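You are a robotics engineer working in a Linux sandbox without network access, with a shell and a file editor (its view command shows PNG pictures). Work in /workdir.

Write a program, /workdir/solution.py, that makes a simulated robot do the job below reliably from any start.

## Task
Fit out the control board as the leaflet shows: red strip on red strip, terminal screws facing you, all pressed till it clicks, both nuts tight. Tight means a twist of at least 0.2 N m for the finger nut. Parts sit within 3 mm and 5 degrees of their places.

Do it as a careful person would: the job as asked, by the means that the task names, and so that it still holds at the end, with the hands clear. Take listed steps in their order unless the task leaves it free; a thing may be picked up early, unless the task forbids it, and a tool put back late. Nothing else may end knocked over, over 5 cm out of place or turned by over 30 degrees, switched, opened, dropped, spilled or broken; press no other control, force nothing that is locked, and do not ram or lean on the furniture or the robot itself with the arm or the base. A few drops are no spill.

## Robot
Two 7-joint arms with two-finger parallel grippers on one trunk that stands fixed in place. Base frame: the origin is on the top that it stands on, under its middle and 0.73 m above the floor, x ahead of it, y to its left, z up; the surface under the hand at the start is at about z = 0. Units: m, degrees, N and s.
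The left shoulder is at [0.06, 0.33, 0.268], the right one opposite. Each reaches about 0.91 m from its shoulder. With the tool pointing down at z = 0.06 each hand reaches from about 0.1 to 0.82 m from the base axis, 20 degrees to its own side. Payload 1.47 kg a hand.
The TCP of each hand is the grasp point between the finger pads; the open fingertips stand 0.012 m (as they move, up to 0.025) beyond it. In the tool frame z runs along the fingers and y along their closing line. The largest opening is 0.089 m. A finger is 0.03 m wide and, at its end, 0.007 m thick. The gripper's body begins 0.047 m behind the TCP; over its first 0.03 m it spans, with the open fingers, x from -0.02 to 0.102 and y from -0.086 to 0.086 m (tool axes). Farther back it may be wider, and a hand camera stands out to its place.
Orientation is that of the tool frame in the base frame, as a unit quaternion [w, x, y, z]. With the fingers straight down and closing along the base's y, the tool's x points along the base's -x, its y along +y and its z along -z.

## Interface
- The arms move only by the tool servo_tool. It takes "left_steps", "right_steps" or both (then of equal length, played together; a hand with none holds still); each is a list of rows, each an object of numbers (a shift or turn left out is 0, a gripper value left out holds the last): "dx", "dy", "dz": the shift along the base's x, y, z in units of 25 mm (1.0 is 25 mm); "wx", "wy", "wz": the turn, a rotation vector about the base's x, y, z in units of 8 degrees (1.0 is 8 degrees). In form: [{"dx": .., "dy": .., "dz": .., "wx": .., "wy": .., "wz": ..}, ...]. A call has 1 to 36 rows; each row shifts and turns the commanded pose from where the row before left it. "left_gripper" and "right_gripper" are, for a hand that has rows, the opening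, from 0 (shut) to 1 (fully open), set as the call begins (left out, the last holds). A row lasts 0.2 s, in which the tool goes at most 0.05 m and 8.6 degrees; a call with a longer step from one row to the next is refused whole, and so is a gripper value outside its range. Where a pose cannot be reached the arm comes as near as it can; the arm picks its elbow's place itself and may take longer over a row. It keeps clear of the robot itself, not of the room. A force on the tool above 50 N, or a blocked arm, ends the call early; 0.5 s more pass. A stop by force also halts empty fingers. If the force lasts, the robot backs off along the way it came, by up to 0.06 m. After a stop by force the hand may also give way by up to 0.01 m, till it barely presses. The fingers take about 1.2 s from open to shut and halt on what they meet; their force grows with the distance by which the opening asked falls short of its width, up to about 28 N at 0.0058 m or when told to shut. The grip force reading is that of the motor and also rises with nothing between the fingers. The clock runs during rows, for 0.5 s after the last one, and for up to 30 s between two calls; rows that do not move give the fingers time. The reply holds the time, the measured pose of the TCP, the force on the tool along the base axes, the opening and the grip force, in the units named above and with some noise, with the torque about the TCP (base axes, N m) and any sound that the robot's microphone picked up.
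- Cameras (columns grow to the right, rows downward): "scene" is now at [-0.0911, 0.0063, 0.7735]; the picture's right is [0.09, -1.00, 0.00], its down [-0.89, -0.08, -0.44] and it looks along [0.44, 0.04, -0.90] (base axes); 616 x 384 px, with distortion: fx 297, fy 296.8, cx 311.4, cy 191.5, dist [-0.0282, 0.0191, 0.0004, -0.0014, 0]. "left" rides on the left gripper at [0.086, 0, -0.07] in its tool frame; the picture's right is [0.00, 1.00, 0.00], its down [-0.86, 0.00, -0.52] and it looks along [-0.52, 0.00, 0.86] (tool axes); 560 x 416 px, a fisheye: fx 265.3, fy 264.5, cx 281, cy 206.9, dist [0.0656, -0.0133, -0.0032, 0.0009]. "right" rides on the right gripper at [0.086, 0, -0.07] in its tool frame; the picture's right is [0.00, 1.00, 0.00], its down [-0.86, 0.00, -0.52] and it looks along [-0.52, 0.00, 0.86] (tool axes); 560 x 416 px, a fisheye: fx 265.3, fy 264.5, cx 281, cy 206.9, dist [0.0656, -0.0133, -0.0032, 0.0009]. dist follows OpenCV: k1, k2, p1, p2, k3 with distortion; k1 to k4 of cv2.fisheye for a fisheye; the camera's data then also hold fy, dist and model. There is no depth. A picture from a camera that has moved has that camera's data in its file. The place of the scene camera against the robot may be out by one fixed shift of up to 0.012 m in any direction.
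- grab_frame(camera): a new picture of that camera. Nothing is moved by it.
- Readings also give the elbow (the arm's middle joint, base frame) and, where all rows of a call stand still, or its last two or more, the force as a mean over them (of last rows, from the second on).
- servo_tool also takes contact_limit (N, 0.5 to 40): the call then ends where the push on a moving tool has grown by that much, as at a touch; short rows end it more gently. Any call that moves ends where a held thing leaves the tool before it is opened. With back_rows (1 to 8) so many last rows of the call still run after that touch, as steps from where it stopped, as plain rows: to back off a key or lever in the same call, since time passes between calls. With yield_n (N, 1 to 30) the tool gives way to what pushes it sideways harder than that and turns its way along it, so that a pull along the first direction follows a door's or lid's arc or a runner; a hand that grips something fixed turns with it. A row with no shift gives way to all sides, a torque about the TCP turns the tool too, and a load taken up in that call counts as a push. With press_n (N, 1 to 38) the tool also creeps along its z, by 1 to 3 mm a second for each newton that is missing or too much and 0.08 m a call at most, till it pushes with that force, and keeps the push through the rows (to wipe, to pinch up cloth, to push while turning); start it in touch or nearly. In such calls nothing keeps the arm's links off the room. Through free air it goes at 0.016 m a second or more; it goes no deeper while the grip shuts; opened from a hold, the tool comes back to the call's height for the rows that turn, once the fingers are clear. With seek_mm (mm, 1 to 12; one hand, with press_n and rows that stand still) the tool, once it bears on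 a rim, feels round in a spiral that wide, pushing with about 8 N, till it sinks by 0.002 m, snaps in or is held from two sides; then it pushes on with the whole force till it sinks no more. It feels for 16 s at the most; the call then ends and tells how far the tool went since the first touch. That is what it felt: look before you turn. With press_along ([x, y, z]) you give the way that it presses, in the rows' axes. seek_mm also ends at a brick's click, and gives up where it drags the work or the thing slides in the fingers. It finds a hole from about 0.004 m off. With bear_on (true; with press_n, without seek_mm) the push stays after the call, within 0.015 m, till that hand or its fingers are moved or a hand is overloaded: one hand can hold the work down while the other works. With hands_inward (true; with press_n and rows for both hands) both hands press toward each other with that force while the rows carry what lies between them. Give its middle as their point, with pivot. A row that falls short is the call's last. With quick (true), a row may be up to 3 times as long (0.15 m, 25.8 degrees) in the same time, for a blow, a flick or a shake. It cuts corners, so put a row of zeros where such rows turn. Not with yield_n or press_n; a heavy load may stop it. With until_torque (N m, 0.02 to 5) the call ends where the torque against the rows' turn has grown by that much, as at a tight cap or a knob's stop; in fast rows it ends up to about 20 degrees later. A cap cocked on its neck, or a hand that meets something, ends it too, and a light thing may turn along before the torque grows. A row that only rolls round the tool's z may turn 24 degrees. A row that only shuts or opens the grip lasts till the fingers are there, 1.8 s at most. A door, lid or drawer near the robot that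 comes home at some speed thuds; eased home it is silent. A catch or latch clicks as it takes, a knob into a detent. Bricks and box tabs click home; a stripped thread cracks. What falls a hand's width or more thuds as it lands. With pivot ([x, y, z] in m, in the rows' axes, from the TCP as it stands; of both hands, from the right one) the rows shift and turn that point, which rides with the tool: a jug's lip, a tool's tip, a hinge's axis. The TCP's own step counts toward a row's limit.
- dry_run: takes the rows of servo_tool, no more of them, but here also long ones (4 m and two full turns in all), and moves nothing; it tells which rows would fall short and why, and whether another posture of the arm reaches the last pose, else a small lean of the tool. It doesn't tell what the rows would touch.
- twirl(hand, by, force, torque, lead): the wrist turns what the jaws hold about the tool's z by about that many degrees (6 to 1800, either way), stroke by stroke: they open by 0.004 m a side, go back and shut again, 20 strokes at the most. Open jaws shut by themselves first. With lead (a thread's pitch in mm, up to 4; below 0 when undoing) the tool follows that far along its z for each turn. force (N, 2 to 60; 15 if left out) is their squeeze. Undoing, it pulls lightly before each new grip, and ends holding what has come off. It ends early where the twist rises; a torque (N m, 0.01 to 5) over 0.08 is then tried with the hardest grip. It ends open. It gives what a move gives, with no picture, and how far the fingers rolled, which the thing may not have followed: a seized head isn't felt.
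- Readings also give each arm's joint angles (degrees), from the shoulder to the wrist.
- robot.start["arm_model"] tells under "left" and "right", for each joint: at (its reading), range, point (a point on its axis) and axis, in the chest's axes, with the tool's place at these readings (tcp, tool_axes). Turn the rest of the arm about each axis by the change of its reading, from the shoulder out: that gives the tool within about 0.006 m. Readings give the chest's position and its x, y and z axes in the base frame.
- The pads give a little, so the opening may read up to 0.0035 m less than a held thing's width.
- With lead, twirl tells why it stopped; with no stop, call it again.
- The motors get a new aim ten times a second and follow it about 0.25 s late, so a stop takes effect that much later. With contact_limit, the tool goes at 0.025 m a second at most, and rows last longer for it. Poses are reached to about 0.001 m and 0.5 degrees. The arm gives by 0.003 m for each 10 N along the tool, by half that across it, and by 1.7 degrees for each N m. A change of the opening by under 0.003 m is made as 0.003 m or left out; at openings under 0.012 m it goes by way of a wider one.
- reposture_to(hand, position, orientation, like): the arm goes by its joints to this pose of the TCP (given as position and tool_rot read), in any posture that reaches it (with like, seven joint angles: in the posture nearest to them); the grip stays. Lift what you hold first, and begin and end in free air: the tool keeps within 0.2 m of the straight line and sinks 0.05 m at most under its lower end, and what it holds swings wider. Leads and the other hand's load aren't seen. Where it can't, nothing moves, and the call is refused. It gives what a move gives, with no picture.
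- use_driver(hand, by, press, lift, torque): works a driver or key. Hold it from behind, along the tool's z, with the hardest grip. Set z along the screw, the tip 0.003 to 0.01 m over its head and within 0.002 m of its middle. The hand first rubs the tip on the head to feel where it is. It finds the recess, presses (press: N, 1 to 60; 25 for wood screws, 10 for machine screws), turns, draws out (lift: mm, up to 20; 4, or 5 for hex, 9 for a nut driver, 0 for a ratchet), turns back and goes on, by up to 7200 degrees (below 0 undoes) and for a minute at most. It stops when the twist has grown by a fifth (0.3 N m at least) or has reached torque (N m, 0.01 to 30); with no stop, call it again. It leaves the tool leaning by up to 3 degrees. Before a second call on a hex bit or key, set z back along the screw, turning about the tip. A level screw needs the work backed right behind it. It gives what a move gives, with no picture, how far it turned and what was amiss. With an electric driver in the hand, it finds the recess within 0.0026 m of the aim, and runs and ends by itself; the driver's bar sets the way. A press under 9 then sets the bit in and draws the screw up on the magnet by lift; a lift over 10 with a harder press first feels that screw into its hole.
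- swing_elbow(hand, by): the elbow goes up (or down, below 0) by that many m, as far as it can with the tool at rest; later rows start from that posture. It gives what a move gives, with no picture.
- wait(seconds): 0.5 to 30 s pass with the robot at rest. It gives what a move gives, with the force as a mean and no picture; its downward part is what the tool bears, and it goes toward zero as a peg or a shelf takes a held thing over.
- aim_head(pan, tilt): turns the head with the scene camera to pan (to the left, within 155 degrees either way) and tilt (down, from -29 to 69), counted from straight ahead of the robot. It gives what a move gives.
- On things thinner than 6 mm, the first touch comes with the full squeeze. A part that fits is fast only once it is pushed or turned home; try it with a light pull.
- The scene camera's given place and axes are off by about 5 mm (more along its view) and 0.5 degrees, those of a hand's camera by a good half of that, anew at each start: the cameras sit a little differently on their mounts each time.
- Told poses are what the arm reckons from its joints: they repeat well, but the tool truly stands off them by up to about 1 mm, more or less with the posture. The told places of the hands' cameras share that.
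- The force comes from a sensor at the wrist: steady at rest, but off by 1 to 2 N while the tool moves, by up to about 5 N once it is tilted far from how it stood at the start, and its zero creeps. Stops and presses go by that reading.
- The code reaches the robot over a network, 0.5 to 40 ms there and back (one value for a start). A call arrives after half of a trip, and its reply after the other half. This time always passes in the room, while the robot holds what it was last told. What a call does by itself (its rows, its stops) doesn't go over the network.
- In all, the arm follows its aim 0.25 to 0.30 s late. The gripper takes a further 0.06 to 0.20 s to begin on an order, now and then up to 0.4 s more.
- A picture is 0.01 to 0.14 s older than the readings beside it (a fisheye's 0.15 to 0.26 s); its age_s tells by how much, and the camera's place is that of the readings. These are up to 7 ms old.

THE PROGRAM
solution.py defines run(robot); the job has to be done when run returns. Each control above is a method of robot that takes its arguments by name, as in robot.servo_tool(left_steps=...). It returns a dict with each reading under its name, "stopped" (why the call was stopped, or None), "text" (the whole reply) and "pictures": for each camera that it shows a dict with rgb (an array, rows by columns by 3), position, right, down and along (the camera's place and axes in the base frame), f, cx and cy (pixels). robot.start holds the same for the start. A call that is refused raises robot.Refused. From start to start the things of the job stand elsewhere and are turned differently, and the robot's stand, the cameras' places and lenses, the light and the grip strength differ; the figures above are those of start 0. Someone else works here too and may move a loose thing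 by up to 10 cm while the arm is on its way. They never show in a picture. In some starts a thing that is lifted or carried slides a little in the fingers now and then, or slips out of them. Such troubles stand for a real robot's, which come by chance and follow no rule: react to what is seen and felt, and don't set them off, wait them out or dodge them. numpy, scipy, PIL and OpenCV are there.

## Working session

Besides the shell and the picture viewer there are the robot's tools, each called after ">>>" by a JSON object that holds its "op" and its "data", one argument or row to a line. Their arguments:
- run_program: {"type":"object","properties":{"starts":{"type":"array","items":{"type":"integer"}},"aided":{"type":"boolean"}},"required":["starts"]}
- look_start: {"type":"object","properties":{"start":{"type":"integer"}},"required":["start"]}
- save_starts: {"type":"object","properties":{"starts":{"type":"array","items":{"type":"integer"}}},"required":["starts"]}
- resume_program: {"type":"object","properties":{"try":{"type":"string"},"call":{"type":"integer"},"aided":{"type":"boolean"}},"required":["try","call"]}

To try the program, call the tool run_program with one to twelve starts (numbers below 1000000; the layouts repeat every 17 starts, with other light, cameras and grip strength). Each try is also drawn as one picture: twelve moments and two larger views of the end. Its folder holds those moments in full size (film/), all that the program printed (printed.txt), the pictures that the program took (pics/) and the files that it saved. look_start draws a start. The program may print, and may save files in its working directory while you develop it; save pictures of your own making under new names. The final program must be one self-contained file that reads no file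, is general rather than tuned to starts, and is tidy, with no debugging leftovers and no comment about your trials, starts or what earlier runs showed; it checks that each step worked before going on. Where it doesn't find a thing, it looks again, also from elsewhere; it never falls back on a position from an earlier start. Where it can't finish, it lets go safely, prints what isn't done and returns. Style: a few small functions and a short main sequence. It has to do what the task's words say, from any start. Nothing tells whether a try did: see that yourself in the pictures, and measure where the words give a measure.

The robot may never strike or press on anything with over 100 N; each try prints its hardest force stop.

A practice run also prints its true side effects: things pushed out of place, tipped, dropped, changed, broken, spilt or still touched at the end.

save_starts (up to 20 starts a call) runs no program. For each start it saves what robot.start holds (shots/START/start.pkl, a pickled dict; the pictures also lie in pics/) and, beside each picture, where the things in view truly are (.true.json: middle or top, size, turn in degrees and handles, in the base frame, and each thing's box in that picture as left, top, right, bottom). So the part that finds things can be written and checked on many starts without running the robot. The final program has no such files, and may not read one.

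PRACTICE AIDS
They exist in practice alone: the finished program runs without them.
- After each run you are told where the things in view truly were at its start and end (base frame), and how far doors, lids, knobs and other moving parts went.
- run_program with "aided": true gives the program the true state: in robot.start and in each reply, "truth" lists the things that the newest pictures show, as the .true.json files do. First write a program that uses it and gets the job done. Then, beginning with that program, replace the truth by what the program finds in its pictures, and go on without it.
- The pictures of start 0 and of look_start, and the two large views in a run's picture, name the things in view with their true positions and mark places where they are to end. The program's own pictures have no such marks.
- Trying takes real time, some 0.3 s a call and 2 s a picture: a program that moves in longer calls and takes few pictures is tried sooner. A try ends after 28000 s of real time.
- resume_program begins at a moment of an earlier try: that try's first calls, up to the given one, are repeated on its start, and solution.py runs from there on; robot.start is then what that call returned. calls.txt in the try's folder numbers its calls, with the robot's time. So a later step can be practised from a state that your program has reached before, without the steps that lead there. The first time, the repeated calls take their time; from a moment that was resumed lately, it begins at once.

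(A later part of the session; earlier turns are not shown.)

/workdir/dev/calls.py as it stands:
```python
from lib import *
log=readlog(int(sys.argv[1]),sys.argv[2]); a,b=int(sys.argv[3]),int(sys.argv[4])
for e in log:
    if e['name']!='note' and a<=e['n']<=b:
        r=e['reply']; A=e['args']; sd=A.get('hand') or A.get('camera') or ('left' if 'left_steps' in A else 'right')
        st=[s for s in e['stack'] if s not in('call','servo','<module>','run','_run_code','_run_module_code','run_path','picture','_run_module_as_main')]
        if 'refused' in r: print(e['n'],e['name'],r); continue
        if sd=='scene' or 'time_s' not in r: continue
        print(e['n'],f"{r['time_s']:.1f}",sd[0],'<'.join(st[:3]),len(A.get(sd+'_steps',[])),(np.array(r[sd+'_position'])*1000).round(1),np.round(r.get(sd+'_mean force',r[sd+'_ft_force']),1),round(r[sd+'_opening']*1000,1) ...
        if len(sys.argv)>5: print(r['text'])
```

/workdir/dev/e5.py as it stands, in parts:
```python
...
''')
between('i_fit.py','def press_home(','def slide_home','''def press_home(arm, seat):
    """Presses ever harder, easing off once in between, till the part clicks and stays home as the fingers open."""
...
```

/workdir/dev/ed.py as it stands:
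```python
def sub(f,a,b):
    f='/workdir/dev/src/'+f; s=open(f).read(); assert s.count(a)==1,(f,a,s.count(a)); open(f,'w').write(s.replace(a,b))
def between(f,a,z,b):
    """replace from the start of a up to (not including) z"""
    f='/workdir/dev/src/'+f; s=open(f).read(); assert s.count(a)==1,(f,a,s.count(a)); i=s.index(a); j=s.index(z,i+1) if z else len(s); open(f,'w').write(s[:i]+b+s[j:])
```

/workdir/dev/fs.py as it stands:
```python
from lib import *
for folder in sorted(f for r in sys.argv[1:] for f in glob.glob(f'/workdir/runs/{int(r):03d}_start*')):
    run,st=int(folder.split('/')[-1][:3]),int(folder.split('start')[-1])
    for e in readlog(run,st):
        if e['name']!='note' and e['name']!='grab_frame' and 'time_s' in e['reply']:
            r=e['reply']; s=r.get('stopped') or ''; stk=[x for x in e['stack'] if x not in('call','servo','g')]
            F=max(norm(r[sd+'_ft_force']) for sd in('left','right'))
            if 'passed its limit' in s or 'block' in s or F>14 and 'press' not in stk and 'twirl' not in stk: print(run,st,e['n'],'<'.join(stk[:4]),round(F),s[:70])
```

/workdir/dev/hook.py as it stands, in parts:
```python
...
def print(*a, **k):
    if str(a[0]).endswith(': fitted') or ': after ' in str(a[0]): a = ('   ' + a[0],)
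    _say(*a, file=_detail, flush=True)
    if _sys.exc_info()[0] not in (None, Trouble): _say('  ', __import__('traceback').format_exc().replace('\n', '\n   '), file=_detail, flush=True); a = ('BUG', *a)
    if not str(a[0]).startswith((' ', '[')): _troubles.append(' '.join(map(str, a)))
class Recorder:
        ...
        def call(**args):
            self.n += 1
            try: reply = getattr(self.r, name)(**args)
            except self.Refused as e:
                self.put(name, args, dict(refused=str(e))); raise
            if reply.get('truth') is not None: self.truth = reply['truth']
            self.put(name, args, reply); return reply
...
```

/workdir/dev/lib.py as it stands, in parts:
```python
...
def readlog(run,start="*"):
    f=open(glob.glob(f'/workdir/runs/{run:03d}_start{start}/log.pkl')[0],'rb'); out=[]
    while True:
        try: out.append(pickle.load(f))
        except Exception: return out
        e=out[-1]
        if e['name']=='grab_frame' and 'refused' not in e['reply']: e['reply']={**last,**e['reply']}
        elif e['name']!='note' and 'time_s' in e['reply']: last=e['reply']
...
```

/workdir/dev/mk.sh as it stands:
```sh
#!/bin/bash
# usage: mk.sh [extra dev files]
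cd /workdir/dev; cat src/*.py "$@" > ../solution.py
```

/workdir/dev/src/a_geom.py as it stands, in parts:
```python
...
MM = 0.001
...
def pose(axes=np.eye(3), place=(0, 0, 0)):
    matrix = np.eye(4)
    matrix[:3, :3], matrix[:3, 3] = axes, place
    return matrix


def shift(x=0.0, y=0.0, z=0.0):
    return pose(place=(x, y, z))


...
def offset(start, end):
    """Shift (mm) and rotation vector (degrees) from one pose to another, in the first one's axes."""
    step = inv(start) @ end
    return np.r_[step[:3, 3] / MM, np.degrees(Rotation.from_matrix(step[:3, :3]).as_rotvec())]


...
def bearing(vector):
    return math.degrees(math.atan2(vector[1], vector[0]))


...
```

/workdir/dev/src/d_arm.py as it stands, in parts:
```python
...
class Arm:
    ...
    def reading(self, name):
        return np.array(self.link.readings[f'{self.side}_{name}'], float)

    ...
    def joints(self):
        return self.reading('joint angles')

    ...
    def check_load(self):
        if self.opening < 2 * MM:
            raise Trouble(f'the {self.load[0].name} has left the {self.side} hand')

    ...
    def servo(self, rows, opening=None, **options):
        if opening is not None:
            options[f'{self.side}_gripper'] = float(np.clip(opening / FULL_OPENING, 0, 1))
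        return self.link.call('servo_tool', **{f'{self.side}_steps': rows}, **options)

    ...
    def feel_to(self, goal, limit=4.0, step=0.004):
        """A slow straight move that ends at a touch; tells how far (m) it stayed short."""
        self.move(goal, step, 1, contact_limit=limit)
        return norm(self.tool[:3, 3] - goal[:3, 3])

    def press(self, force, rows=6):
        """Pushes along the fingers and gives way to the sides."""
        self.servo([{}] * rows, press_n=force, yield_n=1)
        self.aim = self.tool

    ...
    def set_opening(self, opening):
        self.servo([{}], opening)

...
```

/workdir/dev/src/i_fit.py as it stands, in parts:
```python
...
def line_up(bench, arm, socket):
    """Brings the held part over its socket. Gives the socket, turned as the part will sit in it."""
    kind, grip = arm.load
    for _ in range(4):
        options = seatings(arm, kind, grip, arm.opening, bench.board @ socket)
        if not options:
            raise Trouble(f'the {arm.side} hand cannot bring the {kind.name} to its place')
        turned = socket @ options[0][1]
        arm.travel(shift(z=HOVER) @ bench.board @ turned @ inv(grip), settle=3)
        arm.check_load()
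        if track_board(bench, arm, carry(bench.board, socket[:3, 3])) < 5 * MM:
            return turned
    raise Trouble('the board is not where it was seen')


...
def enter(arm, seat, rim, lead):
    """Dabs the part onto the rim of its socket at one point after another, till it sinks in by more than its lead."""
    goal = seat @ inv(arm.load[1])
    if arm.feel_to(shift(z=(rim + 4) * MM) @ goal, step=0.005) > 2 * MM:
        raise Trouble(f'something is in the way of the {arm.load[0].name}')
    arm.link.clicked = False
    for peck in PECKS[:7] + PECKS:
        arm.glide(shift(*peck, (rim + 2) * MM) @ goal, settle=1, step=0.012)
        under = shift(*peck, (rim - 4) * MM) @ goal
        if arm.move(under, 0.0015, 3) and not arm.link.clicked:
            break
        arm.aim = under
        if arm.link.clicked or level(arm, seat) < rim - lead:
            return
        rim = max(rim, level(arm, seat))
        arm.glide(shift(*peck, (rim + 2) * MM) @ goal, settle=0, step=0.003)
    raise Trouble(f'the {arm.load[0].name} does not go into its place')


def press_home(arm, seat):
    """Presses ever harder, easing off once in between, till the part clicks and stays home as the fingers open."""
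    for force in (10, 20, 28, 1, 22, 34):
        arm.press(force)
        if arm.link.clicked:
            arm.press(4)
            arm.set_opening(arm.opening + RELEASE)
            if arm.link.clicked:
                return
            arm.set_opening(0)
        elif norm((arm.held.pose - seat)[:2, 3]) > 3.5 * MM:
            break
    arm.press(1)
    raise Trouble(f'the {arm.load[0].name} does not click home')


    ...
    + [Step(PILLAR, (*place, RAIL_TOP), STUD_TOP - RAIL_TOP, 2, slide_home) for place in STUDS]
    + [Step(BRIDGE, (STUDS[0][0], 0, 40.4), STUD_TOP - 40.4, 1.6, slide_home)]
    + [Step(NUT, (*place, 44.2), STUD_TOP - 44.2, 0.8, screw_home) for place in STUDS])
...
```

```bash
cd /workdir/dev; export OMP_NUM_THREADS=1 OPENBLAS_NUM_THREADS=1; python3 verify.py 27; python3 fs.py 27; cd ../runs; for s in 109 110 111 112 113 114 115 116 117; do echo "== $s"; grep -v "^   " 027_start$s/detail.txt | awk '/^\[/{l=$1" "$3; next}{print l": "$0}' | cut -c1-170; done; grep -h "after" 027_start109/detail.txt
```

```text
109 snaps 13 [] [(720, ''), (720, ''), (649, 'T'), (720, ''), (720, ''), (701, ''), (602, 'the force on the tool passed its limit at 50 N (the readings'), (463, 'T')] polarity margin [157 118 197 298 325 337 581]
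110 snaps 13 [] [(720, ''), (720, ''), (646, 'it turns too hard, or the strokes slip, at about 0.28 N m'), (720, ''), (720, ''), (648, 'it turns too hard, or the strokes slip, at about 0.28 N m')] polarity margin [292 197 203 234 284 336 713]
111 snaps 13 [] [(720, ''), (720, ''), (720, ''), (158, 'it turns too hard, or the strokes slip, at about 0.28 N m'), (720, ''), (720, ''), (704, 'T')] polarity margin [213 214 268 371 376 401 680]
112 snaps 13 [] [(720, ''), (720, ''), (631, 'T'), (720, ''), (720, ''), (646, 'T')] polarity margin [188 210 309 402 408 392 670]
113 snaps 13 ['heard: thud'] [(720, ''), (720, ''), (646, 'it turns too hard, or the strokes slip, at about 0.29 N m'), (720, ''), (720, ''), (649, 'it turns too hard, or the strokes slip, at about 0.28 N m')] polarity margin [210 157 260 332 334 359 811]
114 snaps 13 [] [(720, ''), (720, ''), (642, 'T'), (720, ''), (720, ''), (652, 'T')] polarity margin [151 147 243 341 351 392 548]
115 snaps 13 [] [(720, ''), (720, ''), (609, 'it turns too hard, or the strokes slip, at about 0.25 N m'), (720, ''), (720, ''), (664, 'T')] polarity margin [116 223 329 345 337 354 811]
116 snaps 13 [] [(720, ''), (720, ''), (619, 'T'), (720, ''), (720, ''), (720, ''), (284, 'T')] polarity margin [169 218 310 292 286 286 653]
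117 snaps 13 [] [(720, ''), (720, ''), (644, 'T'), (720, ''), (720, ''), (600, 'T')] polarity margin [252 215 302 292 299 297 671]
27 109 950 twirl<screw_home<fit_part<<lambda> 2 the force on the tool passed its limit at 50 N (the readings are from 
== 109
[s7] 398: 10 A fuse: the left hand was stopped: stopped (left hand): the held thing left the tool; the commanded pose is now the measured one
== 110
[s4] 284: gold driver: the gold driver is no longer where it was seen
[s7] 448: 10 A fuse: the right fingers shut to 0.0 mm, not to 18.9 mm
[s9] 583: 20 A fuse: the 20 A fuse does not click home
[s11] 785: terminal block: something is in the way of the terminal block
== 111
[s15] 769: fan bridge: reposture_to was refused: it found no way there; nothing moved
== 112
[s6] 482: radio module: the right hand was stopped: stopped (right hand): the held thing left the tool; the commanded pose is now the measured one
[s15] 1121: fan bridge: the fan bridge does not come to rest at its place
[s15] 1121: fan bridge: the fan bridge does not come to rest at its place
[s15] 1121: fan bridge: the fan bridge does not come to rest at its place
== 113
[s2] 165: blue driver: too little of the blue driver stands out of the fingers
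[s8] 533: 15 A fuse: the left hand was stopped: stopped (left hand): the held thing left the tool; the commanded pose is now the measured one
[s10] 685: terminal block: the left hand was stopped: stopped (left hand): the held thing left the tool; the commanded pose is now the measured one
== 114
[s14] 868: pillar: the right hand finds no clear way
== 115
[s0] 72: blue driver: the blue driver is no longer where it was seen
[s7] 419: 10 A fuse: the right fingers shut to 0.0 mm, not to 23.9 mm
== 116
[s3] 287: blue driver: the blue driver does not go into its place
[s9] 723: 20 A fuse: the 20 A fuse has left the left hand
== 117
   finger nut: after 2089 degrees, the twist at the wrist rose to the torque asked for
   finger nut: after 3206 degrees, the twist at the wrist rose to the torque asked for
```

View /workdir/runs/027_start112/film.png

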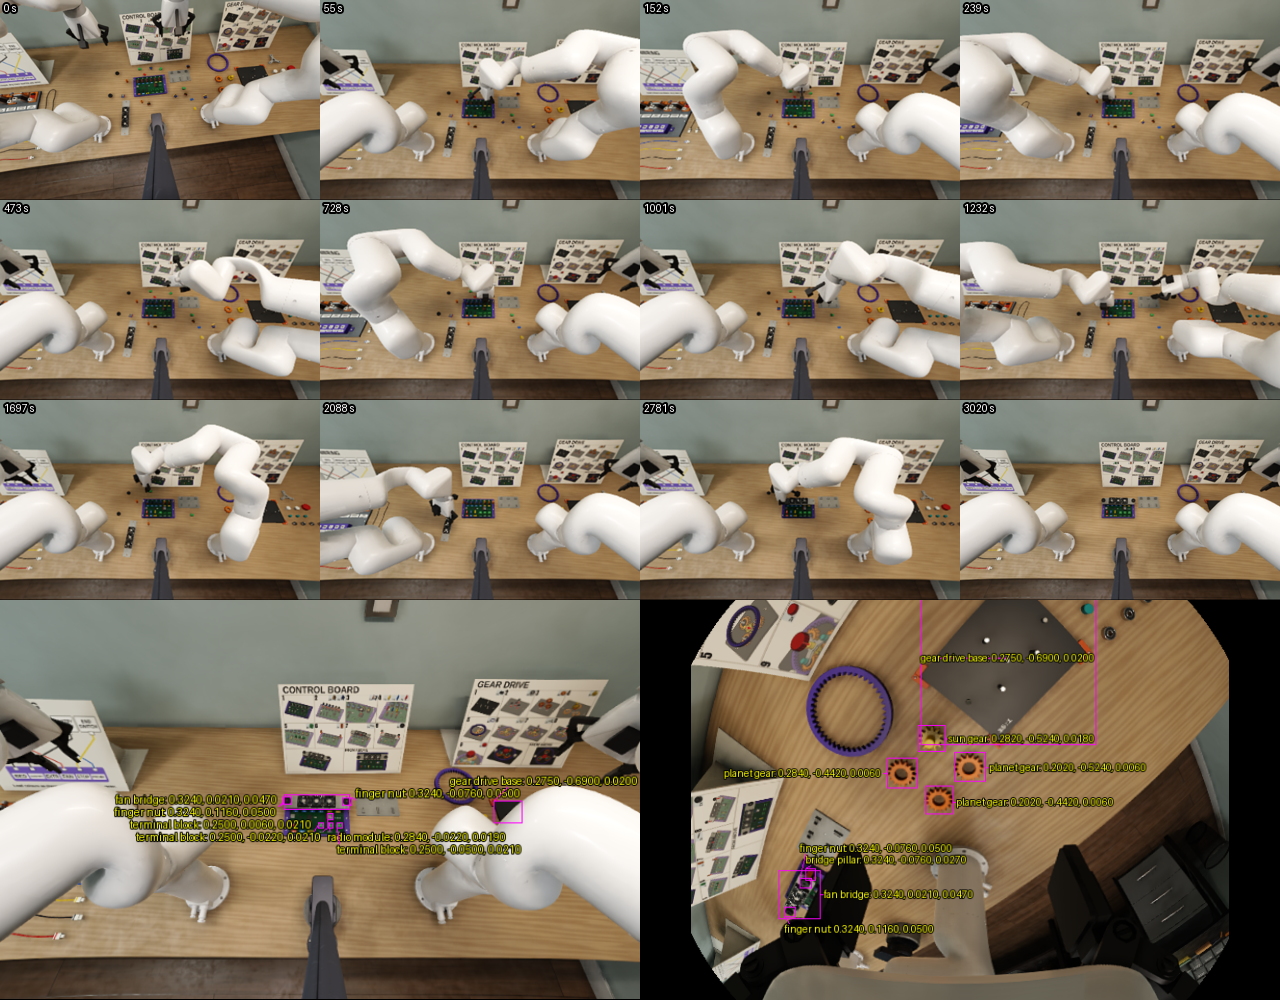

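```bash
cd /workdir/dev; export OMP_NUM_THREADS=1 OPENBLAS_NUM_THREADS=1; sed -n '/\[s17\]/,$p' ../runs/027_start109/detail.txt | cut -c1-170;  python3 calls.py 27 109 934 956; sed -n '/\[s15\]/,/\[s16\]/p' ../runs/027_start112/detail.txt | cut -c1-170
```

```text
[s17] call 914 t=1893 real=3116 cpu=442
   study 917 finger nut [328. 182.   7.] views 1 [('finger', 464, 0.78), ('finger', 360, 0.77), ('finger', 345, 0.75)]
   take 924 finger nut [328. 185.   7.] right fit pitch 0
   track 932 [ 0.7 -0.1 -1. ] match 0.72
   enter 932 right ok pecks 1 [-0.2 -0.4  6.1] tool[0.2 0.4] F[-2. -2.  5.] o26.0
   finger nut: after 3206 degrees, the twist at the wrist rose to the torque asked for
   finish 935 ok calls 18 [-0.4 -0.1 -3.7] tool[-0.3 -0.1] F[-1. -1.  2.] o38.4
   finger nut: fitted
[END] calls 956 real 3742 cpu 458
934 1940.9 r move<glide<enter 2 [ 374.3 -175.    83. ] [-0.6 -0.6  1.5] 26.0  
935 1942.9 r move<enter<g 7 [ 374.3 -175.6   78.7] [-2.5 -2.4  4.9] 26.0  
936 1944.7 r press<screw_home<g 6 [ 374.3 -175.6   78.7] [-1.4 -0.7  4.7] 26.0  
937 1946.7 r screw_home<g<fit_part 7 [ 375.  -175.6   78.2] [ 2.5 -0.7  2.9] 26.0  
938 1948.0 r press<screw_home<g 4 [ 375.1 -175.6   78.2] [1.3 0.  0.6] 26.0  
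939 1949.8 r set_opening<screw_home<g 1 [ 375.1 -175.6   78.2] [-0.5 -0.5  1.1] 34.0  
940 1950.9 r move<screw_home<g 3 [ 375.  -175.7   79.3] [-0.8 -0.6  1.2] 34.0  
941 2001.9 r twirl<screw_home<g 0 [ 374.9 -176.1   76.2] [-1.  -0.3  0.8] 38.9  
942 2003.1 r set_opening<screw_home<g 1 [ 375.  -176.1   77.1] [-1.  -0.4  1.1] 33.6  
943 2004.2 r move<screw_home<g 3 [ 374.9 -176.1   77.1] [-0.9 -0.6  1.1] 33.6  
944 2055.5 r twirl<screw_home<g 0 [ 375.4 -175.7   74.7] [-0.7 -0.5  1.2] 38.9  
945 2056.5 r set_opening<screw_home<g 1 [ 375.4 -175.7   74.6] [-0.8 -0.5  1.2] 34.0  
946 2057.7 r move<screw_home<g 3 [ 375.4 -175.7   74.6] [-0.8 -0.5  1.1] 34.0  
947 2120.8 r twirl<screw_home<g 0 [ 375.  -175.9   71.9] [-1.  -0.5  1.6] 38.9  
948 2121.8 r set_opening<screw_home<g 1 [ 375.  -176.    71.8] [-0.9 -0.5  1.6] 33.6  
949 2122.9 r move<screw_home<g 3 [ 375.1 -175.8   72.7] [-0.9 -0.5  1.5] 33.6  
950 2208.2 r twirl<screw_home<g 0 [ 374.6 -175.9   69. ] [-1.5 -0.8  1.2] 26.0 the force on the tool passed its limit a 
951 2209.1 r set_opening<screw_home<g 1 [ 374.6 -175.9   69.1] [-0.8 -0.7  1.3] 33.6  
952 2210.3 r move<screw_home<g 3 [ 374.8 -175.8   73.1] [-0.7 -0.3  1.3] 33.6  
953 2282.7 r twirl<screw_home<g 0 [ 374.9 -175.6   69.3] [-0.6 -0.5  1.5] 38.4 the twist at the wrist rose to the torqu 
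954 2283.7 r set_opening<let_go<fit_part 1 [ 374.9 -175.6   69.3] [-0.5 -0.6  1.5] 31.5  
955 2285.1 r move<glide<let_go 4 [ 374.8 -175.9  114.2] [-0.7 -0.7  1.2] 31.5  
956 2287.1 r swing_to<travel<park 0 [ 269.  -580.   330.4] [-0.6 -0.3  1.2] 31.5  
[s15] call 1121 t=2026 real=3574 cpu=507
   study 1124 fan bridge [101. 186.   7.] views 1 [('fan br', 8476, 0.9), ('fan br', 4026, 0.78)]
   drag 1127 fan bridge [101. 182.   7.] left
   study 1134 fan bridge [120. 194.   7.] views 1 [('fan br', 7956, 0.89), ('fan br', 3802, 0.77)]
   drag 1137 fan bridge [138. 205.   7.] left
   study 1144 fan bridge [161. 205.   7.] views 1 [('fan br', 7131, 0.88), ('fan br', 3381, 0.76)]
   take 1150 fan bridge [184. 206.   7.] right move pitch -12
   study 1163 fan bridge [ 205. -180.    7.] views 1 [('fan br', 9063, 0.82), ('fan br', 4451, 0.7)]
   take 1170 fan bridge [ 206. -181.    7.] left fit pitch 0
   track 1178 [-0.6 -0.5  0.2] match 0.76
   enter 1178 left ok pecks 1 [ 0.2 -0.6  9.7] tool[ 0.4 -0.4] F[1. 0. 4.] o39.9
   finish 1181 FAIL calls 3 [-0.   0.2  5.8] tool[-0.3 -0. ] F[0. 0. 1.] o39.9
fan bridge: the fan bridge does not come to rest at its place
   study 1199 fan bridge [325.  20.  47.] views 2 []
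   study 1202 fan bridge [325. 330.   7.] views 1 [('fan br', 9971, 0.85), ('fan br', 3837, 0.71)]
   take 1206 fan bridge [326. 331.   7.] left fit pitch 0
   track 1216 [ 0.2 -0.2  0. ] match 0.75
   enter 1216 left ok pecks 1 [ 0.3  0.2 10.4] tool[-0.4 -0.4] F[0. 0. 5.] o39.9
   finish 1219 FAIL calls 3 [ 0.4 -0.3  6.3] tool[ 0.2 -0.5] F[0. 0. 1.] o39.9
fan bridge: the fan bridge does not come to rest at its place
   study 1237 fan bridge [325.  19.  47.] views 2 []
   study 1240 fan bridge [325. 450.   8.] views 1 [('fan br', 8685, 0.9), ('fan br', 4256, 0.78)]
   take 1244 fan bridge [325. 451.   7.] left fit pitch 0
   track 1255 [ 0.1 -0.1  0. ] match 0.75
   enter 1255 left ok pecks 1 [ 0.5 -0.   9.7] tool[-0.1 -0.4] F[-1.  0.  4.] o39.9
   finish 1258 FAIL calls 3 [ 0.9 -0.3  5.8] tool[ 0.3 -0.9] F[-0. -0.  1.] o39.9
fan bridge: the fan bridge does not come to rest at its place
   study 1310 fan bridge [325.  19.  47.] views 2 []
   study 1315 fan bridge [458. 341.   7.] views 1 [('fan br', 8200, 0.9), ('fan br', 4393, 0.77)]
   take 1319 fan bridge [460. 346.   7.] left fit pitch 0
   track 1329 [-0.4  0.2 -0.1] match 0.76
   enter 1329 left ok pecks 1 [-0.4  0.3  7.7] tool[-0.3  0.4] F[ 0.  0. -0.] o39.9
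   finish 1332 ok calls 3 [-0.8  0.4 -0.2] tool[-0.4  0.8] F[ 0. -0.  0.] o39.9
   fan bridge: fitted
[s16] call 1337 t=2574 real=4480 cpu=804
```

```bash
cd /workdir/dev; export OMP_NUM_THREADS=1 OPENBLAS_NUM_THREADS=1; cat > t_z9.py <<'E'
from lib import *
for run,st in [(27,s) for s in range(109,118)]+[(25,s) for s in range(100,109)]:
    log=[e for e in readlog(run,st) if e['name']!='note']; row=[]
    for a,e in zip(log,log[1:]):
        if e['name']=='twirl':
            sd=e['args']['hand']; r=e['reply']; ra=a['reply']
            row.append(f"{sd[0]}{ra[sd+'_position'][2]*1e3:.1f}>{r[sd+'_position'][2]*1e3:.1f} {r['time_s']-ra['time_s']:.0f}s {abs(r['fingers rolled']):.0f}"+(' |' if r['stopped'] else ','))
            if st==109 and e['n']>945: print(e['n'],e['args'],[l for l in r['text'].split('\n') if not l.startswith(('left','chest','head','right_elbow'))])
    print(st,' '.join(row))
E
python3 t_z9.py
```

```text
947 {'hand': 'right', 'by': 720, 'force': 15, 'torque': 0.3, 'lead': 1.0} ['time_s: 2120.8', 'right_position: [0.375, -0.1759, 0.0719]', 'right_tool_rot: [-0.011, -0.573, 0.82, 0.006]', 'right_ft_force: [-1.0, -0.5, 1.6]', 'right_mean force: [-0.98, -0.53, 1.65]', 'right_wrist_torque: [0.1, -0.16, -0.01]', 'right_opening: 0.0389', 'right_grip_force: 0.0', 'right_joint angles: [6.8, -5.0, 19.4, 151.5, 3.9, 34.6, 133.0]', 'fingers rolled: 701.0', 'strokes: 6']
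950 {'hand': 'right', 'by': 720, 'force': 15, 'torque': 0.3, 'lead': 1.0} ['time_s: 2208.2', 'right_position: [0.3746, -0.1759, 0.069]', 'right_tool_rot: [0.0, 0.959, -0.283, -0.006]', 'right_ft_force: [-1.5, -0.8, 1.2]', 'right_wrist_torque: [0.08, -0.08, -0.01]', 'right_opening: 0.026', 'right_grip_force: 27.9', 'right_joint angles: [10.1, -5.0, 16.1, 152.4, 3.4, 33.0, 56.2]', 'stops so far: 1, the hardest at 50 N', 'stopped: the force on the tool passed its limit at 50 N (the readings are from after the stop); the commanded pose is now the measured one', 'fingers rolled: 602.0', 'strokes: 9']
953 {'hand': 'right', 'by': 720, 'force': 25, 'torque': 0.3, 'lead': 1.0} ['time_s: 2282.7', 'right_position: [0.3749, -0.1756, 0.0693]', 'right_tool_rot: [0.002, 0.959, 0.282, -0.008]', 'right_ft_force: [-0.6, -0.6, 1.5]', 'right_mean force: [-0.62, -0.53, 1.49]', 'right_wrist_torque: [0.11, -0.09, -0.02]', 'right_opening: 0.0384', 'right_grip_force: 0.0', 'right_joint angles: [13.6, -4.6, 12.7, 152.0, 1.6, 33.5, -7.8]', 'stops so far: 1, the hardest at 50 N', 'fingers rolled: 463.0', 'strokes: 9', 'stopped: the twist at the wrist rose to the torque asked for']
109 l78.2>76.6 50s 720, l76.5>75.8 52s 720, l75.7>75.2 61s 649 | r79.3>76.2 51s 720, r77.1>74.7 51s 720, r74.6>71.9 63s 701, r72.7>69.0 85s 602 | r73.1>69.3 72s 463 |
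110 l78.7>76.8 50s 720, l76.4>74.5 50s 720, l74.4>71.2 61s 646 | l78.8>77.6 51s 720, l76.3>75.5 51s 720, l74.4>73.2 59s 648 |
111 r76.8>73.8 51s 720, r75.7>75.0 51s 720, r73.9>73.4 52s 720, r72.3>72.2 32s 158 | l77.9>76.2 51s 720, l77.5>77.4 51s 720, l74.8>74.2 60s 704 |
112 r78.2>76.2 51s 720, r76.2>74.4 51s 720, r74.2>72.1 50s 631 | l79.5>78.3 51s 720, l75.8>76.4 51s 720, l74.2>73.8 58s 646 |
113 l78.3>75.8 50s 720, l78.0>75.7 51s 720, l75.6>73.2 59s 646 | l78.2>77.3 52s 720, l77.1>75.8 51s 720, l74.6>74.3 60s 649 |
114 r77.7>75.5 52s 720, r77.5>75.8 53s 720, r74.7>72.0 59s 642 | r78.6>75.6 52s 720, r76.6>74.4 51s 720, r74.1>72.6 59s 652 |
115 r77.7>76.6 51s 720, r76.7>76.0 51s 720, r74.0>73.3 51s 609 | r79.8>77.3 50s 720, r77.2>74.9 51s 720, r74.9>72.9 69s 664 |
116 r79.0>77.0 52s 720, r77.0>75.4 52s 720, r74.4>72.3 58s 619 | l78.8>77.9 51s 720, l76.6>76.0 52s 720, l75.0>73.7 52s 720, l73.7>72.7 42s 284 |
117 r79.0>77.7 51s 720, r76.4>75.3 51s 720, r75.0>74.5 58s 644 | r79.8>78.6 52s 720, r77.5>75.6 51s 720, r75.6>73.1 49s 600 |
100 r78.2>77.2 51s 720, r77.2>74.7 51s 720, r74.7>72.4 59s 640 | l77.8>76.3 51s 720, l77.2>75.7 51s 720, l75.7>74.9 68s 662 |
101 r78.2>76.0 52s 720, r77.0>75.2 51s 720, r74.2>72.5 61s 620 | r79.1>77.1 52s 720, r78.1>75.4 51s 720, r75.6>72.7 50s 600 |
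102 l78.8>76.4 51s 720, l76.4>73.7 52s 720, l74.7>73.1 49s 621 | l78.2>76.9 51s 720, l75.8>76.0 51s 720, l74.6>74.3 58s 610 |
103 r78.4>76.8 51s 720, r76.7>75.0 51s 720, r75.0>74.3 51s 630 | r78.4>75.9 51s 720, r77.0>74.6 51s 720, r74.6>72.7 61s 649 |
104 l78.5>75.7 52s 720, l77.8>75.8 51s 720, l75.6>74.0 59s 650 | r79.1>76.4 50s 720, r77.3>75.1 50s 720, r75.0>72.4 59s 653 |
105 r78.1>76.4 52s 720, r76.4>73.6 52s 720, r74.5>72.4 62s 652 | r78.8>76.7 53s 720, r76.7>74.1 53s 720, r75.0>72.9 50s 638 |
106 l78.6>76.7 51s 720, l76.7>74.6 50s 720, l74.5>72.5 68s 689 | l77.7>77.0 51s 720, l77.3>75.4 51s 720, l75.4>73.7 60s 661 |
107 r79.0>76.4 50s 720, r77.2>75.2 52s 720, r75.1>74.2 67s 650 | r78.5>76.0 52s 720, r76.8>74.3 51s 720, r74.1>72.7 60s 639 |
108 r78.2>76.1 51s 720, r77.1>75.0 51s 720, r75.0>73.6 68s 672 | r78.9>77.3 52s 720, r77.0>74.9 52s 720, r74.8>73.4 48s 610 |
```

```bash
cd /workdir/dev; export OMP_NUM_THREADS=1 OPENBLAS_NUM_THREADS=1; grep -h -A1 "enter.* o39\.\|enter.* o40\." ../runs/02[2-7]_start*/detail.txt | grep -v "^--" | paste - - | awk '{$1="";$2=""; print}' | sed 's/tool\[[^]]*\]//g; s/finish [0-9]*//; s/o[34][90]\..//g' | cut -c1-110; cat > t_z9.py <<'E'
from lib import *
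log=readlog(27,112)
for e in log:
    if e['name']=='note' and e['what']=='board' and e['n']>1170 and e['n']<1340: print('board',e['n'],e['data']['pose'][:3,3],round(bearing(e['data']['pose'][:,0]),2),offset(pose(),e['data']['load'][1]).round(1))
    if e['name']!='note' and any(a<=e['n']<=a+6 for a in (1178,1216,1255,1329)):
        r=e['reply']; R=Rotation.from_quat(np.roll(r['left_tool_rot'],-1)).as_matrix()
        print(e['n'],e['stack'][2:4],np.array(r['left_position'])*1000,round(bearing(R[:,0]),2),R[:2,2].round(3),r['left_ft_force'],r['left_wrist_torque'])
E
python3 t_z9.py
```

```text
  right ok pecks 1 [ 0.2 -0.6 8.3]  F[-1. 1. -0.]   FAIL calls 3 [-0.1 -0.7 3.7]  F[-1. 1. -0.] 
  right ok pecks 1 [ 0.2 -0.4 8.3]  F[ 0. -0. -0.]   FAIL calls 3 [-0. -0.5 4.5]  F[0. 1. 1.] 
  left ok pecks 5 [-0.1 1. 7.5]  F[-2. -1. -1.]   ok calls 3 [-1.5 1.1 -0.6]  F[2. 0. 0.] 
  left ok pecks 1 [0.8 0.5 7.4]  F[1. 0. 0.]   ok calls 3 [ 1. 1.2 -1.6]  F[0. 0. 0.] 
  left ok pecks 1 [ 0.5 -0.7 7.9]  F[-0. 1. -1.]   ok calls 3 [-0.2 -0.1 0.3]  F[-0. 1. 0.] 
  left ok pecks 1 [0.2 0.3 7.8]  F[ 0. 0. -0.]   ok calls 3 [ 0.1 0.8 -0.2]  F[1. 0. 1.] 
  right ok pecks 4 [-0.4 -0.5 8.2]  F[-3. -1. -1.]   ok calls 3 [-2. -1. 0.]  F[-0. -1. 1.] 
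  left ok pecks 1 [-0.6 0. 8. ]  F[ 0. -0. -0.]   ok calls 3 [-0.5 0.6 -0.2]  F[ 0. -0. 0.] 
  right ok pecks 1 [0.3 0.2 8.1]  F[ 0. 0. -0.]   ok calls 3 [-0.4 -0.1 -2.3]  F[ 1. -0. 0.] 
  left ok pecks 1 [-0. -0. 8.]  F[-0. 0. -1.]   ok calls 3 [-0.4 0.1 0.3]  F[-0. -0. 1.] 
  right ok pecks 1 [-0.1 0.3 8.5]  F[-1. -0. 0.]   ok calls 3 [-0.2 -0.5 0.3]  F[-0. -0. 0.] 
  right ok pecks 1 [ 0.3 -0.2 7.9]  F[-1. 0. -0.]   ok calls 3 [-0.1 -0.1 0.1]  F[-0. 0. 1.] 
  right ok pecks 1 [-0.1 0.4 8. ]  F[ 0. 0. -1.]   ok calls 3 [-0.3 0.1 -0.3]  F[2. 1. 1.] 
  left ok pecks 1 [ 0.2 -0.6 9.7]  F[1. 0. 4.]   FAIL calls 3 [-0. 0.2 5.8]  F[0. 0. 1.] 
  left ok pecks 1 [ 0.3 0.2 10.4]  F[0. 0. 5.]   FAIL calls 3 [ 0.4 -0.3 6.3]  F[0. 0. 1.] 
  left ok pecks 1 [ 0.5 -0. 9.7]  F[-1. 0. 4.]   FAIL calls 3 [ 0.9 -0.3 5.8]  F[-0. -0. 1.] 
  left ok pecks 1 [-0.4 0.3 7.7]  F[ 0. 0. -0.]   ok calls 3 [-0.8 0.4 -0.2]  F[ 0. -0. 0.] 
  right ok pecks 1 [ 0.3 -0.8 7.9]  F[-0. -0. 1.]   ok calls 3 [ 0.6 -0.4 0.8]  F[-0. 0. 1.] 
  right ok pecks 1 [ 0.2 -0.2 8. ]  F[-1. 0. -1.]   ok calls 3 [-0.1 -0.1 0.1]  F[-0. 3. -1.] 
  right ok pecks 1 [0.2 0.3 8.4]  F[-0. 0. -1.]   ok calls 3 [-0.8 -0.7 -0.2]  F[-1. 0. 0.] 
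  right ok pecks 1 [-0.2 0.2 8.3]  F[-0. -0. 1.]   ok calls 3 [-0. -0.2 1.3]  F[-1. -0. 1.] 
  right ok pecks 1 [-0.3 0.2 8.1]  F[-1. 1. -0.]   ok calls 3 [ 0.1 -0.3 0.2]  F[-1. 3. 1.] 
1178 ['track_board', 'g'] [325.7  20.2 122.8] -90.97 [0.011 0.006] [0.5, 0.3, -0.5] [-0.01, 0.07, -0.01]
board 1178 [0.291 0.02  0.   ] -0.64 [  -0.3    0.1   29.9  126.8 -126.8    0.7]
1179 ['move', 'feel_to'] [324.9  18.9  85.7] -90.97 [0.011 0.006] [0.2, 0.3, -0.6] [-0.02, 0.02, 0.0]
1180 ['move', 'glide'] [324.8  18.9  84.3] -90.49 [0.01  0.004] [0.2, 0.5, -0.6] [-0.04, 0.01, 0.01]
1181 ['move', 'enter'] [325.1  18.3  80. ] -90.48 [0.013 0.016] [0.8, 0.4, 4.2] [0.44, 0.06, -0.03]
1182 ['move', 'feel_to'] [325.4  18.1  76.5] -90.48 [0.01  0.013] [0.1, 0.9, 0.7] [-0.1, 0.0, -0.01]
1183 ['press', 'slide_home'] [324.9  18.4  76. ] -90.32 [0.01 0.01] [-1.2, -0.2, 4.1] [-0.11, 0.13, 0.12]
1184 ['press', 'slide_home'] [324.9  19.2  76.1] -90.4 [0.01  0.013] [0.5, 0.0, 0.8] [-0.12, 0.07, 0.01]
1216 ['track_board', 'g'] [325.2  20.4 121.5] -90.64 [0.014 0.008] [0.3, 0.2, -0.1] [0.0, 0.03, 0.0]
board 1216 [0.291 0.02  0.   ] -0.61 [   0.4    0.1   29.3  126.7 -126.7    0.2]
1217 ['move', 'feel_to'] [324.8  19.9  85.2] -90.65 [0.011 0.008] [0.6, 0.2, -0.3] [-0.01, 0.07, 0.0]
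1218 ['move', 'glide'] [324.8  19.9  84. ] -90.65 [0.011 0.008] [0.6, 0.2, -0.1] [0.0, 0.07, 0.0]
1219 ['move', 'enter'] [325.4  19.4  80.1] -90.48 [0.013 0.021] [0.0, 0.4, 4.6] [0.46, 0.05, 0.02]
1220 ['move', 'feel_to'] [325.4  18.5  75.6] -90.48 [0.016 0.018] [0.4, 0.2, 1.1] [-0.1, 0.05, -0.03]
1221 ['press', 'slide_home'] [325.7  18.4  75.6] -90.64 [0.016 0.018] [-0.7, 0.4, 4.2] [-0.23, 0.06, -0.02]
1222 ['press', 'slide_home'] [325.4  18.9  76. ] -90.64 [0.016 0.021] [0.5, 0.3, 1.3] [-0.21, 0.08, -0.01]
1255 ['track_board', 'g'] [325.8  19.2 121.9] -90.57 [-0.003 -0.006] [0.0, 0.1, -0.3] [0.0, -0.01, -0.01]
board 1255 [0.291 0.02  0.   ] -0.57 [  -0.3   -0.    29.5 -127.   127.    -0.3]
1256 ['move', 'feel_to'] [325.6  19.2  86. ] -90.57 [-0.003 -0.006] [0.0, 0.1, -0.2] [0.01, -0.02, 0.0]
1257 ['move', 'glide'] [325.5  19.3  84.4] -90.57 [-0.003 -0.006] [-0.1, 0.0, -0.3] [0.03, -0.04, 0.0]
1258 ['move', 'enter'] [326.   18.8  79.6] -90.41 [-0.004  0.007] [-0.6, 0.0, 4.4] [0.47, 0.03, 0.06]
1259 ['move', 'feel_to'] [326.3  18.2  75.7] -90.32 [-0.003  0.003] [-0.1, -0.1, 0.9] [-0.05, 0.02, 0.0]
1260 ['press', 'slide_home'] [326.5  17.7  75.6] -90.49 [-0.003  0.003] [-0.9, 0.3, 4.3] [0.01, 0.04, -0.06]
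1261 ['press', 'slide_home'] [326.4  18.6  75.7] -90.32 [-0.003  0.003] [-0.5, -0.4, 1.1] [-0.01, -0.01, -0.03]
1329 ['track_board', 'g'] [325.6  19.7 122.3] -90.49 [-0.    -0.006] [0.3, -0.1, -0.3] [0.03, 0.01, 0.0]
board 1329 [0.291 0.02  0.   ] -0.67 [  -0.2   -0.    29.7 -127.1  127.1   -0.4]
1330 ['move', 'feel_to'] [325.2  19.7  86.1] -90.49 [-0.    -0.006] [0.1, 0.0, -0.2] [0.03, 0.01, -0.01]
1331 ['move', 'glide'] [325.1  19.3  83.8] -90.49 [-0.    -0.006] [0.2, -0.2, -0.5] [0.05, 0.01, 0.0]
1332 ['move', 'enter'] [324.7  19.9  77.8] -90.4 [-0.003 -0.006] [0.1, 0.2, -0.3] [-0.01, 0.05, 0.03]
1333 ['move', 'feel_to'] [324.7  20.   72.6] -90.49 [-0.    -0.006] [0.2, -0.1, -0.3] [0.03, 0.01, 0.0]
1334 ['press', 'slide_home'] [324.7  19.3  69.9] -90.4 [ 0.003 -0.   ] [0.3, -0.1, 3.4] [0.05, 0.02, 0.04]
1335 ['press', 'slide_home'] [324.2  19.8  69.9] -90.4 [0. 0.] [0.4, -0.3, 0.5] [0.0, -0.01, -0.01]
```

```bash
cd /workdir/runs; sed -n '/\[s3\]/,/\[s4\]/p' 027_start116/detail.txt | cut -c1-150;  sed -n '/\[s9\]/,/\[s10\]/p' 027_start116/detail.txt | cut -c1-150; sed -n '/\[s7\]/,/\[s8\]/p;/\[s9\]/,/\[s10\]/p;/\[s11\]/,/\[s12\]/p' 027_start110/detail.txt | cut -c1-150; sed -n '/\[s7\]/,/\[s8\]/p' 027_start115/detail.txt | cut -c1-150; sed -n '/\[s14\]/,/\[s15\]/p' 027_start114/detail.txt | cut -c1-150
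```

```text
[s3] call 287 t=521 real=813 cpu=124
   study 293 blue driver [ 177. -223.    7.] views 2 [('blue d', 641, 0.61), ('gold d', 544, 0.53)]
   take 297 blue driver [ 177. -223.    7.] right pass pitch -22
   gauge 308 right [-0.1  0.3 -0.6  0.6 -1.1 -0.2]
   gauge 315 left [-0.6 -0.  -0.2  0.   1.1 -0. ]
   track 324 [ 0.3  0.2 -0.4] match 0.78
   enter 324 left FAIL pecks 20 [-2.   0.8  9.5] tool[-2.2 -0.8] F[ 0. -0.  0.] o9.9
blue driver: the blue driver does not go into its place
   study 398 blue driver [374.   6.  24.] views 2 []
   study 405 blue driver [ 280. -210.   12.] views 2 [('blue d', 792, 0.67), ('blue d', 740, 0.62)]
   take 409 blue driver [ 282. -211.   12.] left fit pitch 0
   track 417 [ 0.   0.  -0.1] match 0.78
   enter 417 left ok pecks 1 [-0.2  0.1  2.7] tool[-0.2 -0. ] F[ 0. -1.  0.] o9.9
   finish 420 ok calls 4 [-0.6 -0.4  0.5] tool[-0.6  0.4] F[ 0. -0.  0.] o16.0
   blue driver: fitted
[s4] call 427 t=796 real=1273 cpu=219
[s9] call 723 t=1446 real=2413 cpu=459
   study 727 20 A fuse [ 444. -141.    3.] views 1 [('20 A f', 484, 0.82), ('20 A f', 418, 0.71), ('gold d', 350, 0.66)]
   take 733 20 A fuse [ 444. -141.    3.] left move pitch -12
20 A fuse: the 20 A fuse has left the left hand
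   study 777 20 A fuse [ 368. -170.    6.] views 1 [('20 A f', 514, 0.76), ('20 A f', 334, 0.77), ('20 A f', 262, 0.65)]
   take 780 20 A fuse [ 368. -169.    6.] left move pitch 0
   study 793 20 A fuse [ 280. -150.    3.] views 1 [('20 A f', 543, 0.8), ('20 A f', 298, 0.65), ('gold d', 209, 0.61)]
   take 800 20 A fuse [ 280. -150.    2.] right pass pitch 0
   gauge 812 right [-0.3  0.6 -0.8 -0.2 -0.  -0.1]
   gauge 819 left [ 0.1  0.  -0.7  0.   0.1 -0. ]
   track 822 [ 0.  -0.1 -0.1] match 0.74
   enter 822 left ok pecks 1 [ 0.5 -0.2  4. ] tool[0.5 0.2] F[0. 1. 5.] o5.3
   finish 825 ok calls 4 [-1.1  1.5 -4.3] tool[-1.1 -1.4] F[ 1. -1.  0.] o10.6
   20 A fuse: fitted
[s10] call 832 t=1651 real=2757 cpu=506
[s7] call 448 t=803 real=1326 cpu=196
   study 455 10 A fuse [428.  77.   2.] views 1 [('10 A f', 419, 0.84), ('10 A f', 290, 0.67), ('10 A f', 144, 0.56)]
   take 459 10 A fuse [427.  76.   2.] right move pitch 0
10 A fuse: the right fingers shut to 0.0 mm, not to 18.9 mm
   study 468 10 A fuse [427.  76.   2.] views 1 [('10 A f', 236, 0.64), ('10 A f', 103, 0.51)]
   drag 473 10 A fuse [424.  61.   3.] left
   study 481 10 A fuse [424.  83.   3.] views 1 [('10 A f', 329, 0.78)]
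   take 487 10 A fuse [424.  99.   2.] right move pitch 0
   study 500 10 A fuse [ 280. -150.    2.] views 1 [('10 A f', 405, 0.89), ('10 A f', 265, 0.84), ('10 A f', 214, 0.67)]
   take 504 10 A fuse [ 280. -144.    3.] right pass pitch 0
   gauge 515 right [-0.3 -0.5 -1.  -0.6  1.7 -0.3]
   gauge 522 left [-0.4 -0.  -0.8 -0.   0.1 -0. ]
   track 528 [ 0.7 -0.3 -0.2] match 0.74
   enter 528 left ok pecks 1 [ 0.9 -0.4  4.4] tool[0.8 0.3] F[-1.  2.  6.] o5.1
   finish 531 ok calls 4 [ 0.1  0.1 -1.4] tool[ 0.1 -0.1] F[ 0.  0. -0.] o10.9
   10 A fuse: fitted
[s8] call 538 t=990 real=1652 cpu=240
[s9] call 583 t=1073 real=1794 cpu=259
   study 586 20 A fuse [ 270. -319.    2.] views 1 [('20 A f', 464, 0.84), ('20 A f', 314, 0.81), ('20 A f', 255, 0.64)]
   take 594 20 A fuse [ 273. -320.    3.] left pass pitch 0
   gauge 606 left [-0.9  0.2 -0.4 -0.1  0.8  0.5]
   gauge 613 right [ 0.5 -0.  -0.6  0.  -0.2 -0. ]
   track 619 [-0.1  0.2 -0. ] match 0.74
   enter 619 right ok pecks 1 [0.2 0.3 1.8] tool[ 0.2 -0.3] F[-0. -0.  0.] o0.0
   finish 622 FAIL calls 5 [-3.7 -5.2 -7.8] tool[-3.6  5. ] F[-0. -0.  1.] o0.0
20 A fuse: the 20 A fuse does not click home
   study 670 20 A fuse [303.  41.  22.] views 2 []
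   study 673 20 A fuse [260.  20.   2.] views 1 [('20 A f', 463, 0.76), ('20 A f', 263, 0.68), ('20 A f', 222, 0.59)]
   take 677 20 A fuse [259.  19.   2.] left move pitch 0
   study 699 20 A fuse [303.  41.  22.] views 2 []
   study 702 20 A fuse [ 280. -150.    2.] views 1 [('20 A f', 470, 0.87), ('20 A f', 311, 0.75), ('20 A f', 245, 0.65)]
   take 706 20 A fuse [ 280. -150.    2.] left pass pitch 0
   gauge 719 left [ 0.2  0.  -0.5  0.3 -1.4  1.1]
   gauge 726 right [-0.4 -0.  -0.3 -0.   0.4  0. ]
   track 731 [ 0.6  0.2 -0.1] match 0.74
   enter 731 right ok pecks 1 [ 0.9 -0.2  4.5] tool[0.9 0.2] F[-2. -2.  6.] o5.1
   finish 734 ok calls 4 [ 0.5 -0.3 -1.5] tool[0.5 0.3] F[-0.  0. -0.] o10.9
   20 A fuse: fitted
[s10] call 741 t=1432 real=2431 cpu=387
[s11] call 785 t=1513 real=2576 cpu=405
   study 789 terminal block [ 485. -261.    6.] views 1 [('termin', 408, 0.72), ('termin', 388, 0.67), ('termin', 313, 0.69)]
   take 793 terminal block [ 485. -261.    7.] right pass pitch -12
   gauge 807 right [-1.  -0.2  1.   2.3  1.1 -0.9]
   gauge 814 left [-0.6  0.   0.2  0.  -0.   0. ]
   track 819 [-0.  -0.2 -0.1] match 0.78
   enter 819 left FAIL pecks 0 [ 0.1 -0.  34.3] tool[ 0.1 -0.1] F[-1. -0. -0.] o0.0
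terminal block: something is in the way of the terminal block
   study 861 terminal block [300. -22.  21.] views 2 []
   study 870 terminal block [286. -38.  17.] views 2 [('termin', 643, 0.72), ('termin', 622, 0.7), ('termin', 463, 0.69)]
   take 874 terminal block [284. -36.  17.] right move pitch 0
   study 890 terminal block [300. -22.  21.] views 2 []
   study 896 terminal block [ 280. -150.    9.] views 2 [('termin', 969, 0.76), ('termin', 938, 0.77), ('termin', 725, 0.76)]
   take 900 terminal block [ 280. -150.    8.] right pass pitch -12
   gauge 911 right [-0.4 -0.5 -0.8 -0.6 -1.1 -1.3]
   gauge 918 left [ 0.3  0.   0.7  0.  -0.4  0. ]
   track 925 [0.2 0.3 0.3] match 0.79
   enter 925 left ok pecks 1 [-0.1 -0.9  4. ] tool[ 0.1 -1. ] F[-0. -3.  1.] o15.2
   finish 928 ok calls 4 [ 0.4 -0.6 -1. ] tool[-0.4 -0.6] F[-1. -1.  0.] o21.1
   terminal block: fitted
[s12] call 935 t=1864 real=3212 cpu=552
[s7] call 419 t=778 real=1304 cpu=194
   study 422 10 A fuse [ 164. -326.    2.] views 1 [('10 A f', 626, 0.89), ('10 A f', 403, 0.76), ('10 A f', 213, 0.55)]
   take 429 10 A fuse [ 167. -326.    2.] right move pitch -31
10 A fuse: the right fingers shut to 0.0 mm, not to 23.9 mm
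   study 442 10 A fuse [ 167. -326.    3.] views 1 [('10 A f', 574, 0.89), ('10 A f', 398, 0.76), ('10 A f', 230, 0.57)]
   drag 448 10 A fuse [ 161. -330.    2.] right
   study 459 10 A fuse [ 177. -314.    2.] views 1 []
   study 496 10 A fuse [ 190. -300.    2.] views 1 [('10 A f', 561, 0.84), ('10 A f', 191, 0.61)]
   take 501 10 A fuse [ 191. -300.    2.] right move pitch -31
   study 516 10 A fuse [280.  30.   2.] views 1 [('10 A f', 492, 0.89), ('10 A f', 301, 0.75), ('10 A f', 198, 0.68)]
   take 520 10 A fuse [280.  29.   2.] right pass pitch 0
   gauge 533 right [-0.4 -0.2 -0.4 -0.4 -0.4  0.1]
   gauge 540 left [-0.6  0.   0.   0.   0.1  0. ]
   track 546 [ 0.2 -0.8 -0.1] match 0.74
   enter 546 left ok pecks 1 [ 0.9 -0.3  4.7] tool[0.9 0.3] F[-1.  3.  6.] o5.2
   finish 549 ok calls 4 [ 0.6  0.2 -1.3] tool[ 0.6 -0.2] F[-1.  0.  0.] o10.7
   10 A fuse: fitted
[s8] call 556 t=1040 real=1742 cpu=244
[s14] call 868 t=1608 real=2787 cpu=401
   study 871 pillar [109. 151.  13.] views 1 [('pillar', 467, 0.68), ('pillar', 255, 0.58), ('pillar', 255, 0.58)]
   take 888 pillar [109. 152.  13.] right fit pitch 0
pillar: the right hand finds no clear way
   study 922 pillar [280. 240.  13.] views 1 [('pillar', 389, 0.83), ('pillar', 188, 0.66), ('pillar', 188, 0.66)]
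   take 925 pillar [281. 240.  13.] right fit pitch 0
   track 933 [ 0.6 -0.1  0.2] match 0.72
   enter 933 right ok pecks 1 [-0.2 -0.2 33.5] tool[ 0.1 -0.4] F[-2.  1. -1.] o14.0
   finish 936 ok calls 3 [-1.   0.  -0.2] tool[ 0. -1.] F[ 0.  1. -0.] o14.0
   pillar: fitted
[s15] call 941 t=1771 real=3077 cpu=463
```

```bash
cd /workdir/dev; export OMP_NUM_THREADS=1 OPENBLAS_NUM_THREADS=1; cp -r src old/src_run28; cat > /tmp/e.py <<'E'
from ed import *
sub('i_fit.py','''        arm.aim = under
        if arm.link.clicked''','''        arm.aim = under
        arm.check_load()
        if arm.link.clicked''')
sub('i_fit.py','''    if arm.feel_to(shift(z=(rim + 4) * MM) @ goal, step=0.005) > 2 * MM:
        raise''','''    short = arm.feel_to(shift(z=(rim + 4) * MM) @ goal, step=0.005)
    arm.check_load()
    if short > 2 * MM:
        raise''')
sub('i_fit.py','''        arm.press(force)
        if arm.link''','''        arm.check_load()
        arm.press(force)
        if arm.link''')
sub('i_fit.py','STUD_TOP - 40.4, 1.6,','STUD_TOP - 40.4, 3,')
E
PYTHONPATH=. python3 /tmp/e.py; cat > x11.py <<'E'

# ---- experiment: measure the nut's twist directly
LEAFLET = LEAFLET[13:]
_tw = Arm.twirl
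def _twirl(arm, **o):
    reply = _tw(arm, **o)
    if o['by'] > 0 and (reply['stopped'] or not _tw.__dict__.get('n')):
        _tw.n = 1
        for limit in (0.3, 0.3, 0.6) if reply['stopped'] else (0.3,):
            T = lambda: arm.reading('wrist_torque')[2]
            arm.link.call('wait', seconds=0.5); t0 = T(); arm.set_opening(0); t1 = T(); a0 = arm.tool; g = arm.reading('grip_force')
            r = arm.servo([{'wz': -0.3}] * 12 + [{}] * 2, until_torque=limit); t2 = T(); turned = offset(a0, arm.tool)[5]
            arm.link.call('wait', seconds=1); t3 = T(); arm.set_opening(0.034); t4 = T(); arm.aim = arm.tool
            print('   TWIST', limit, [t0, t1, t2, t3, t4], 'turned', round(turned, 1), 'grip', g, 'j7', arm.joints[6], r['stopped'], '| twirl:', reply['stopped'])
    return reply
Arm.twirl = _twirl
E
./mk.sh hook.py x11.py
```

```text
(no output)
```

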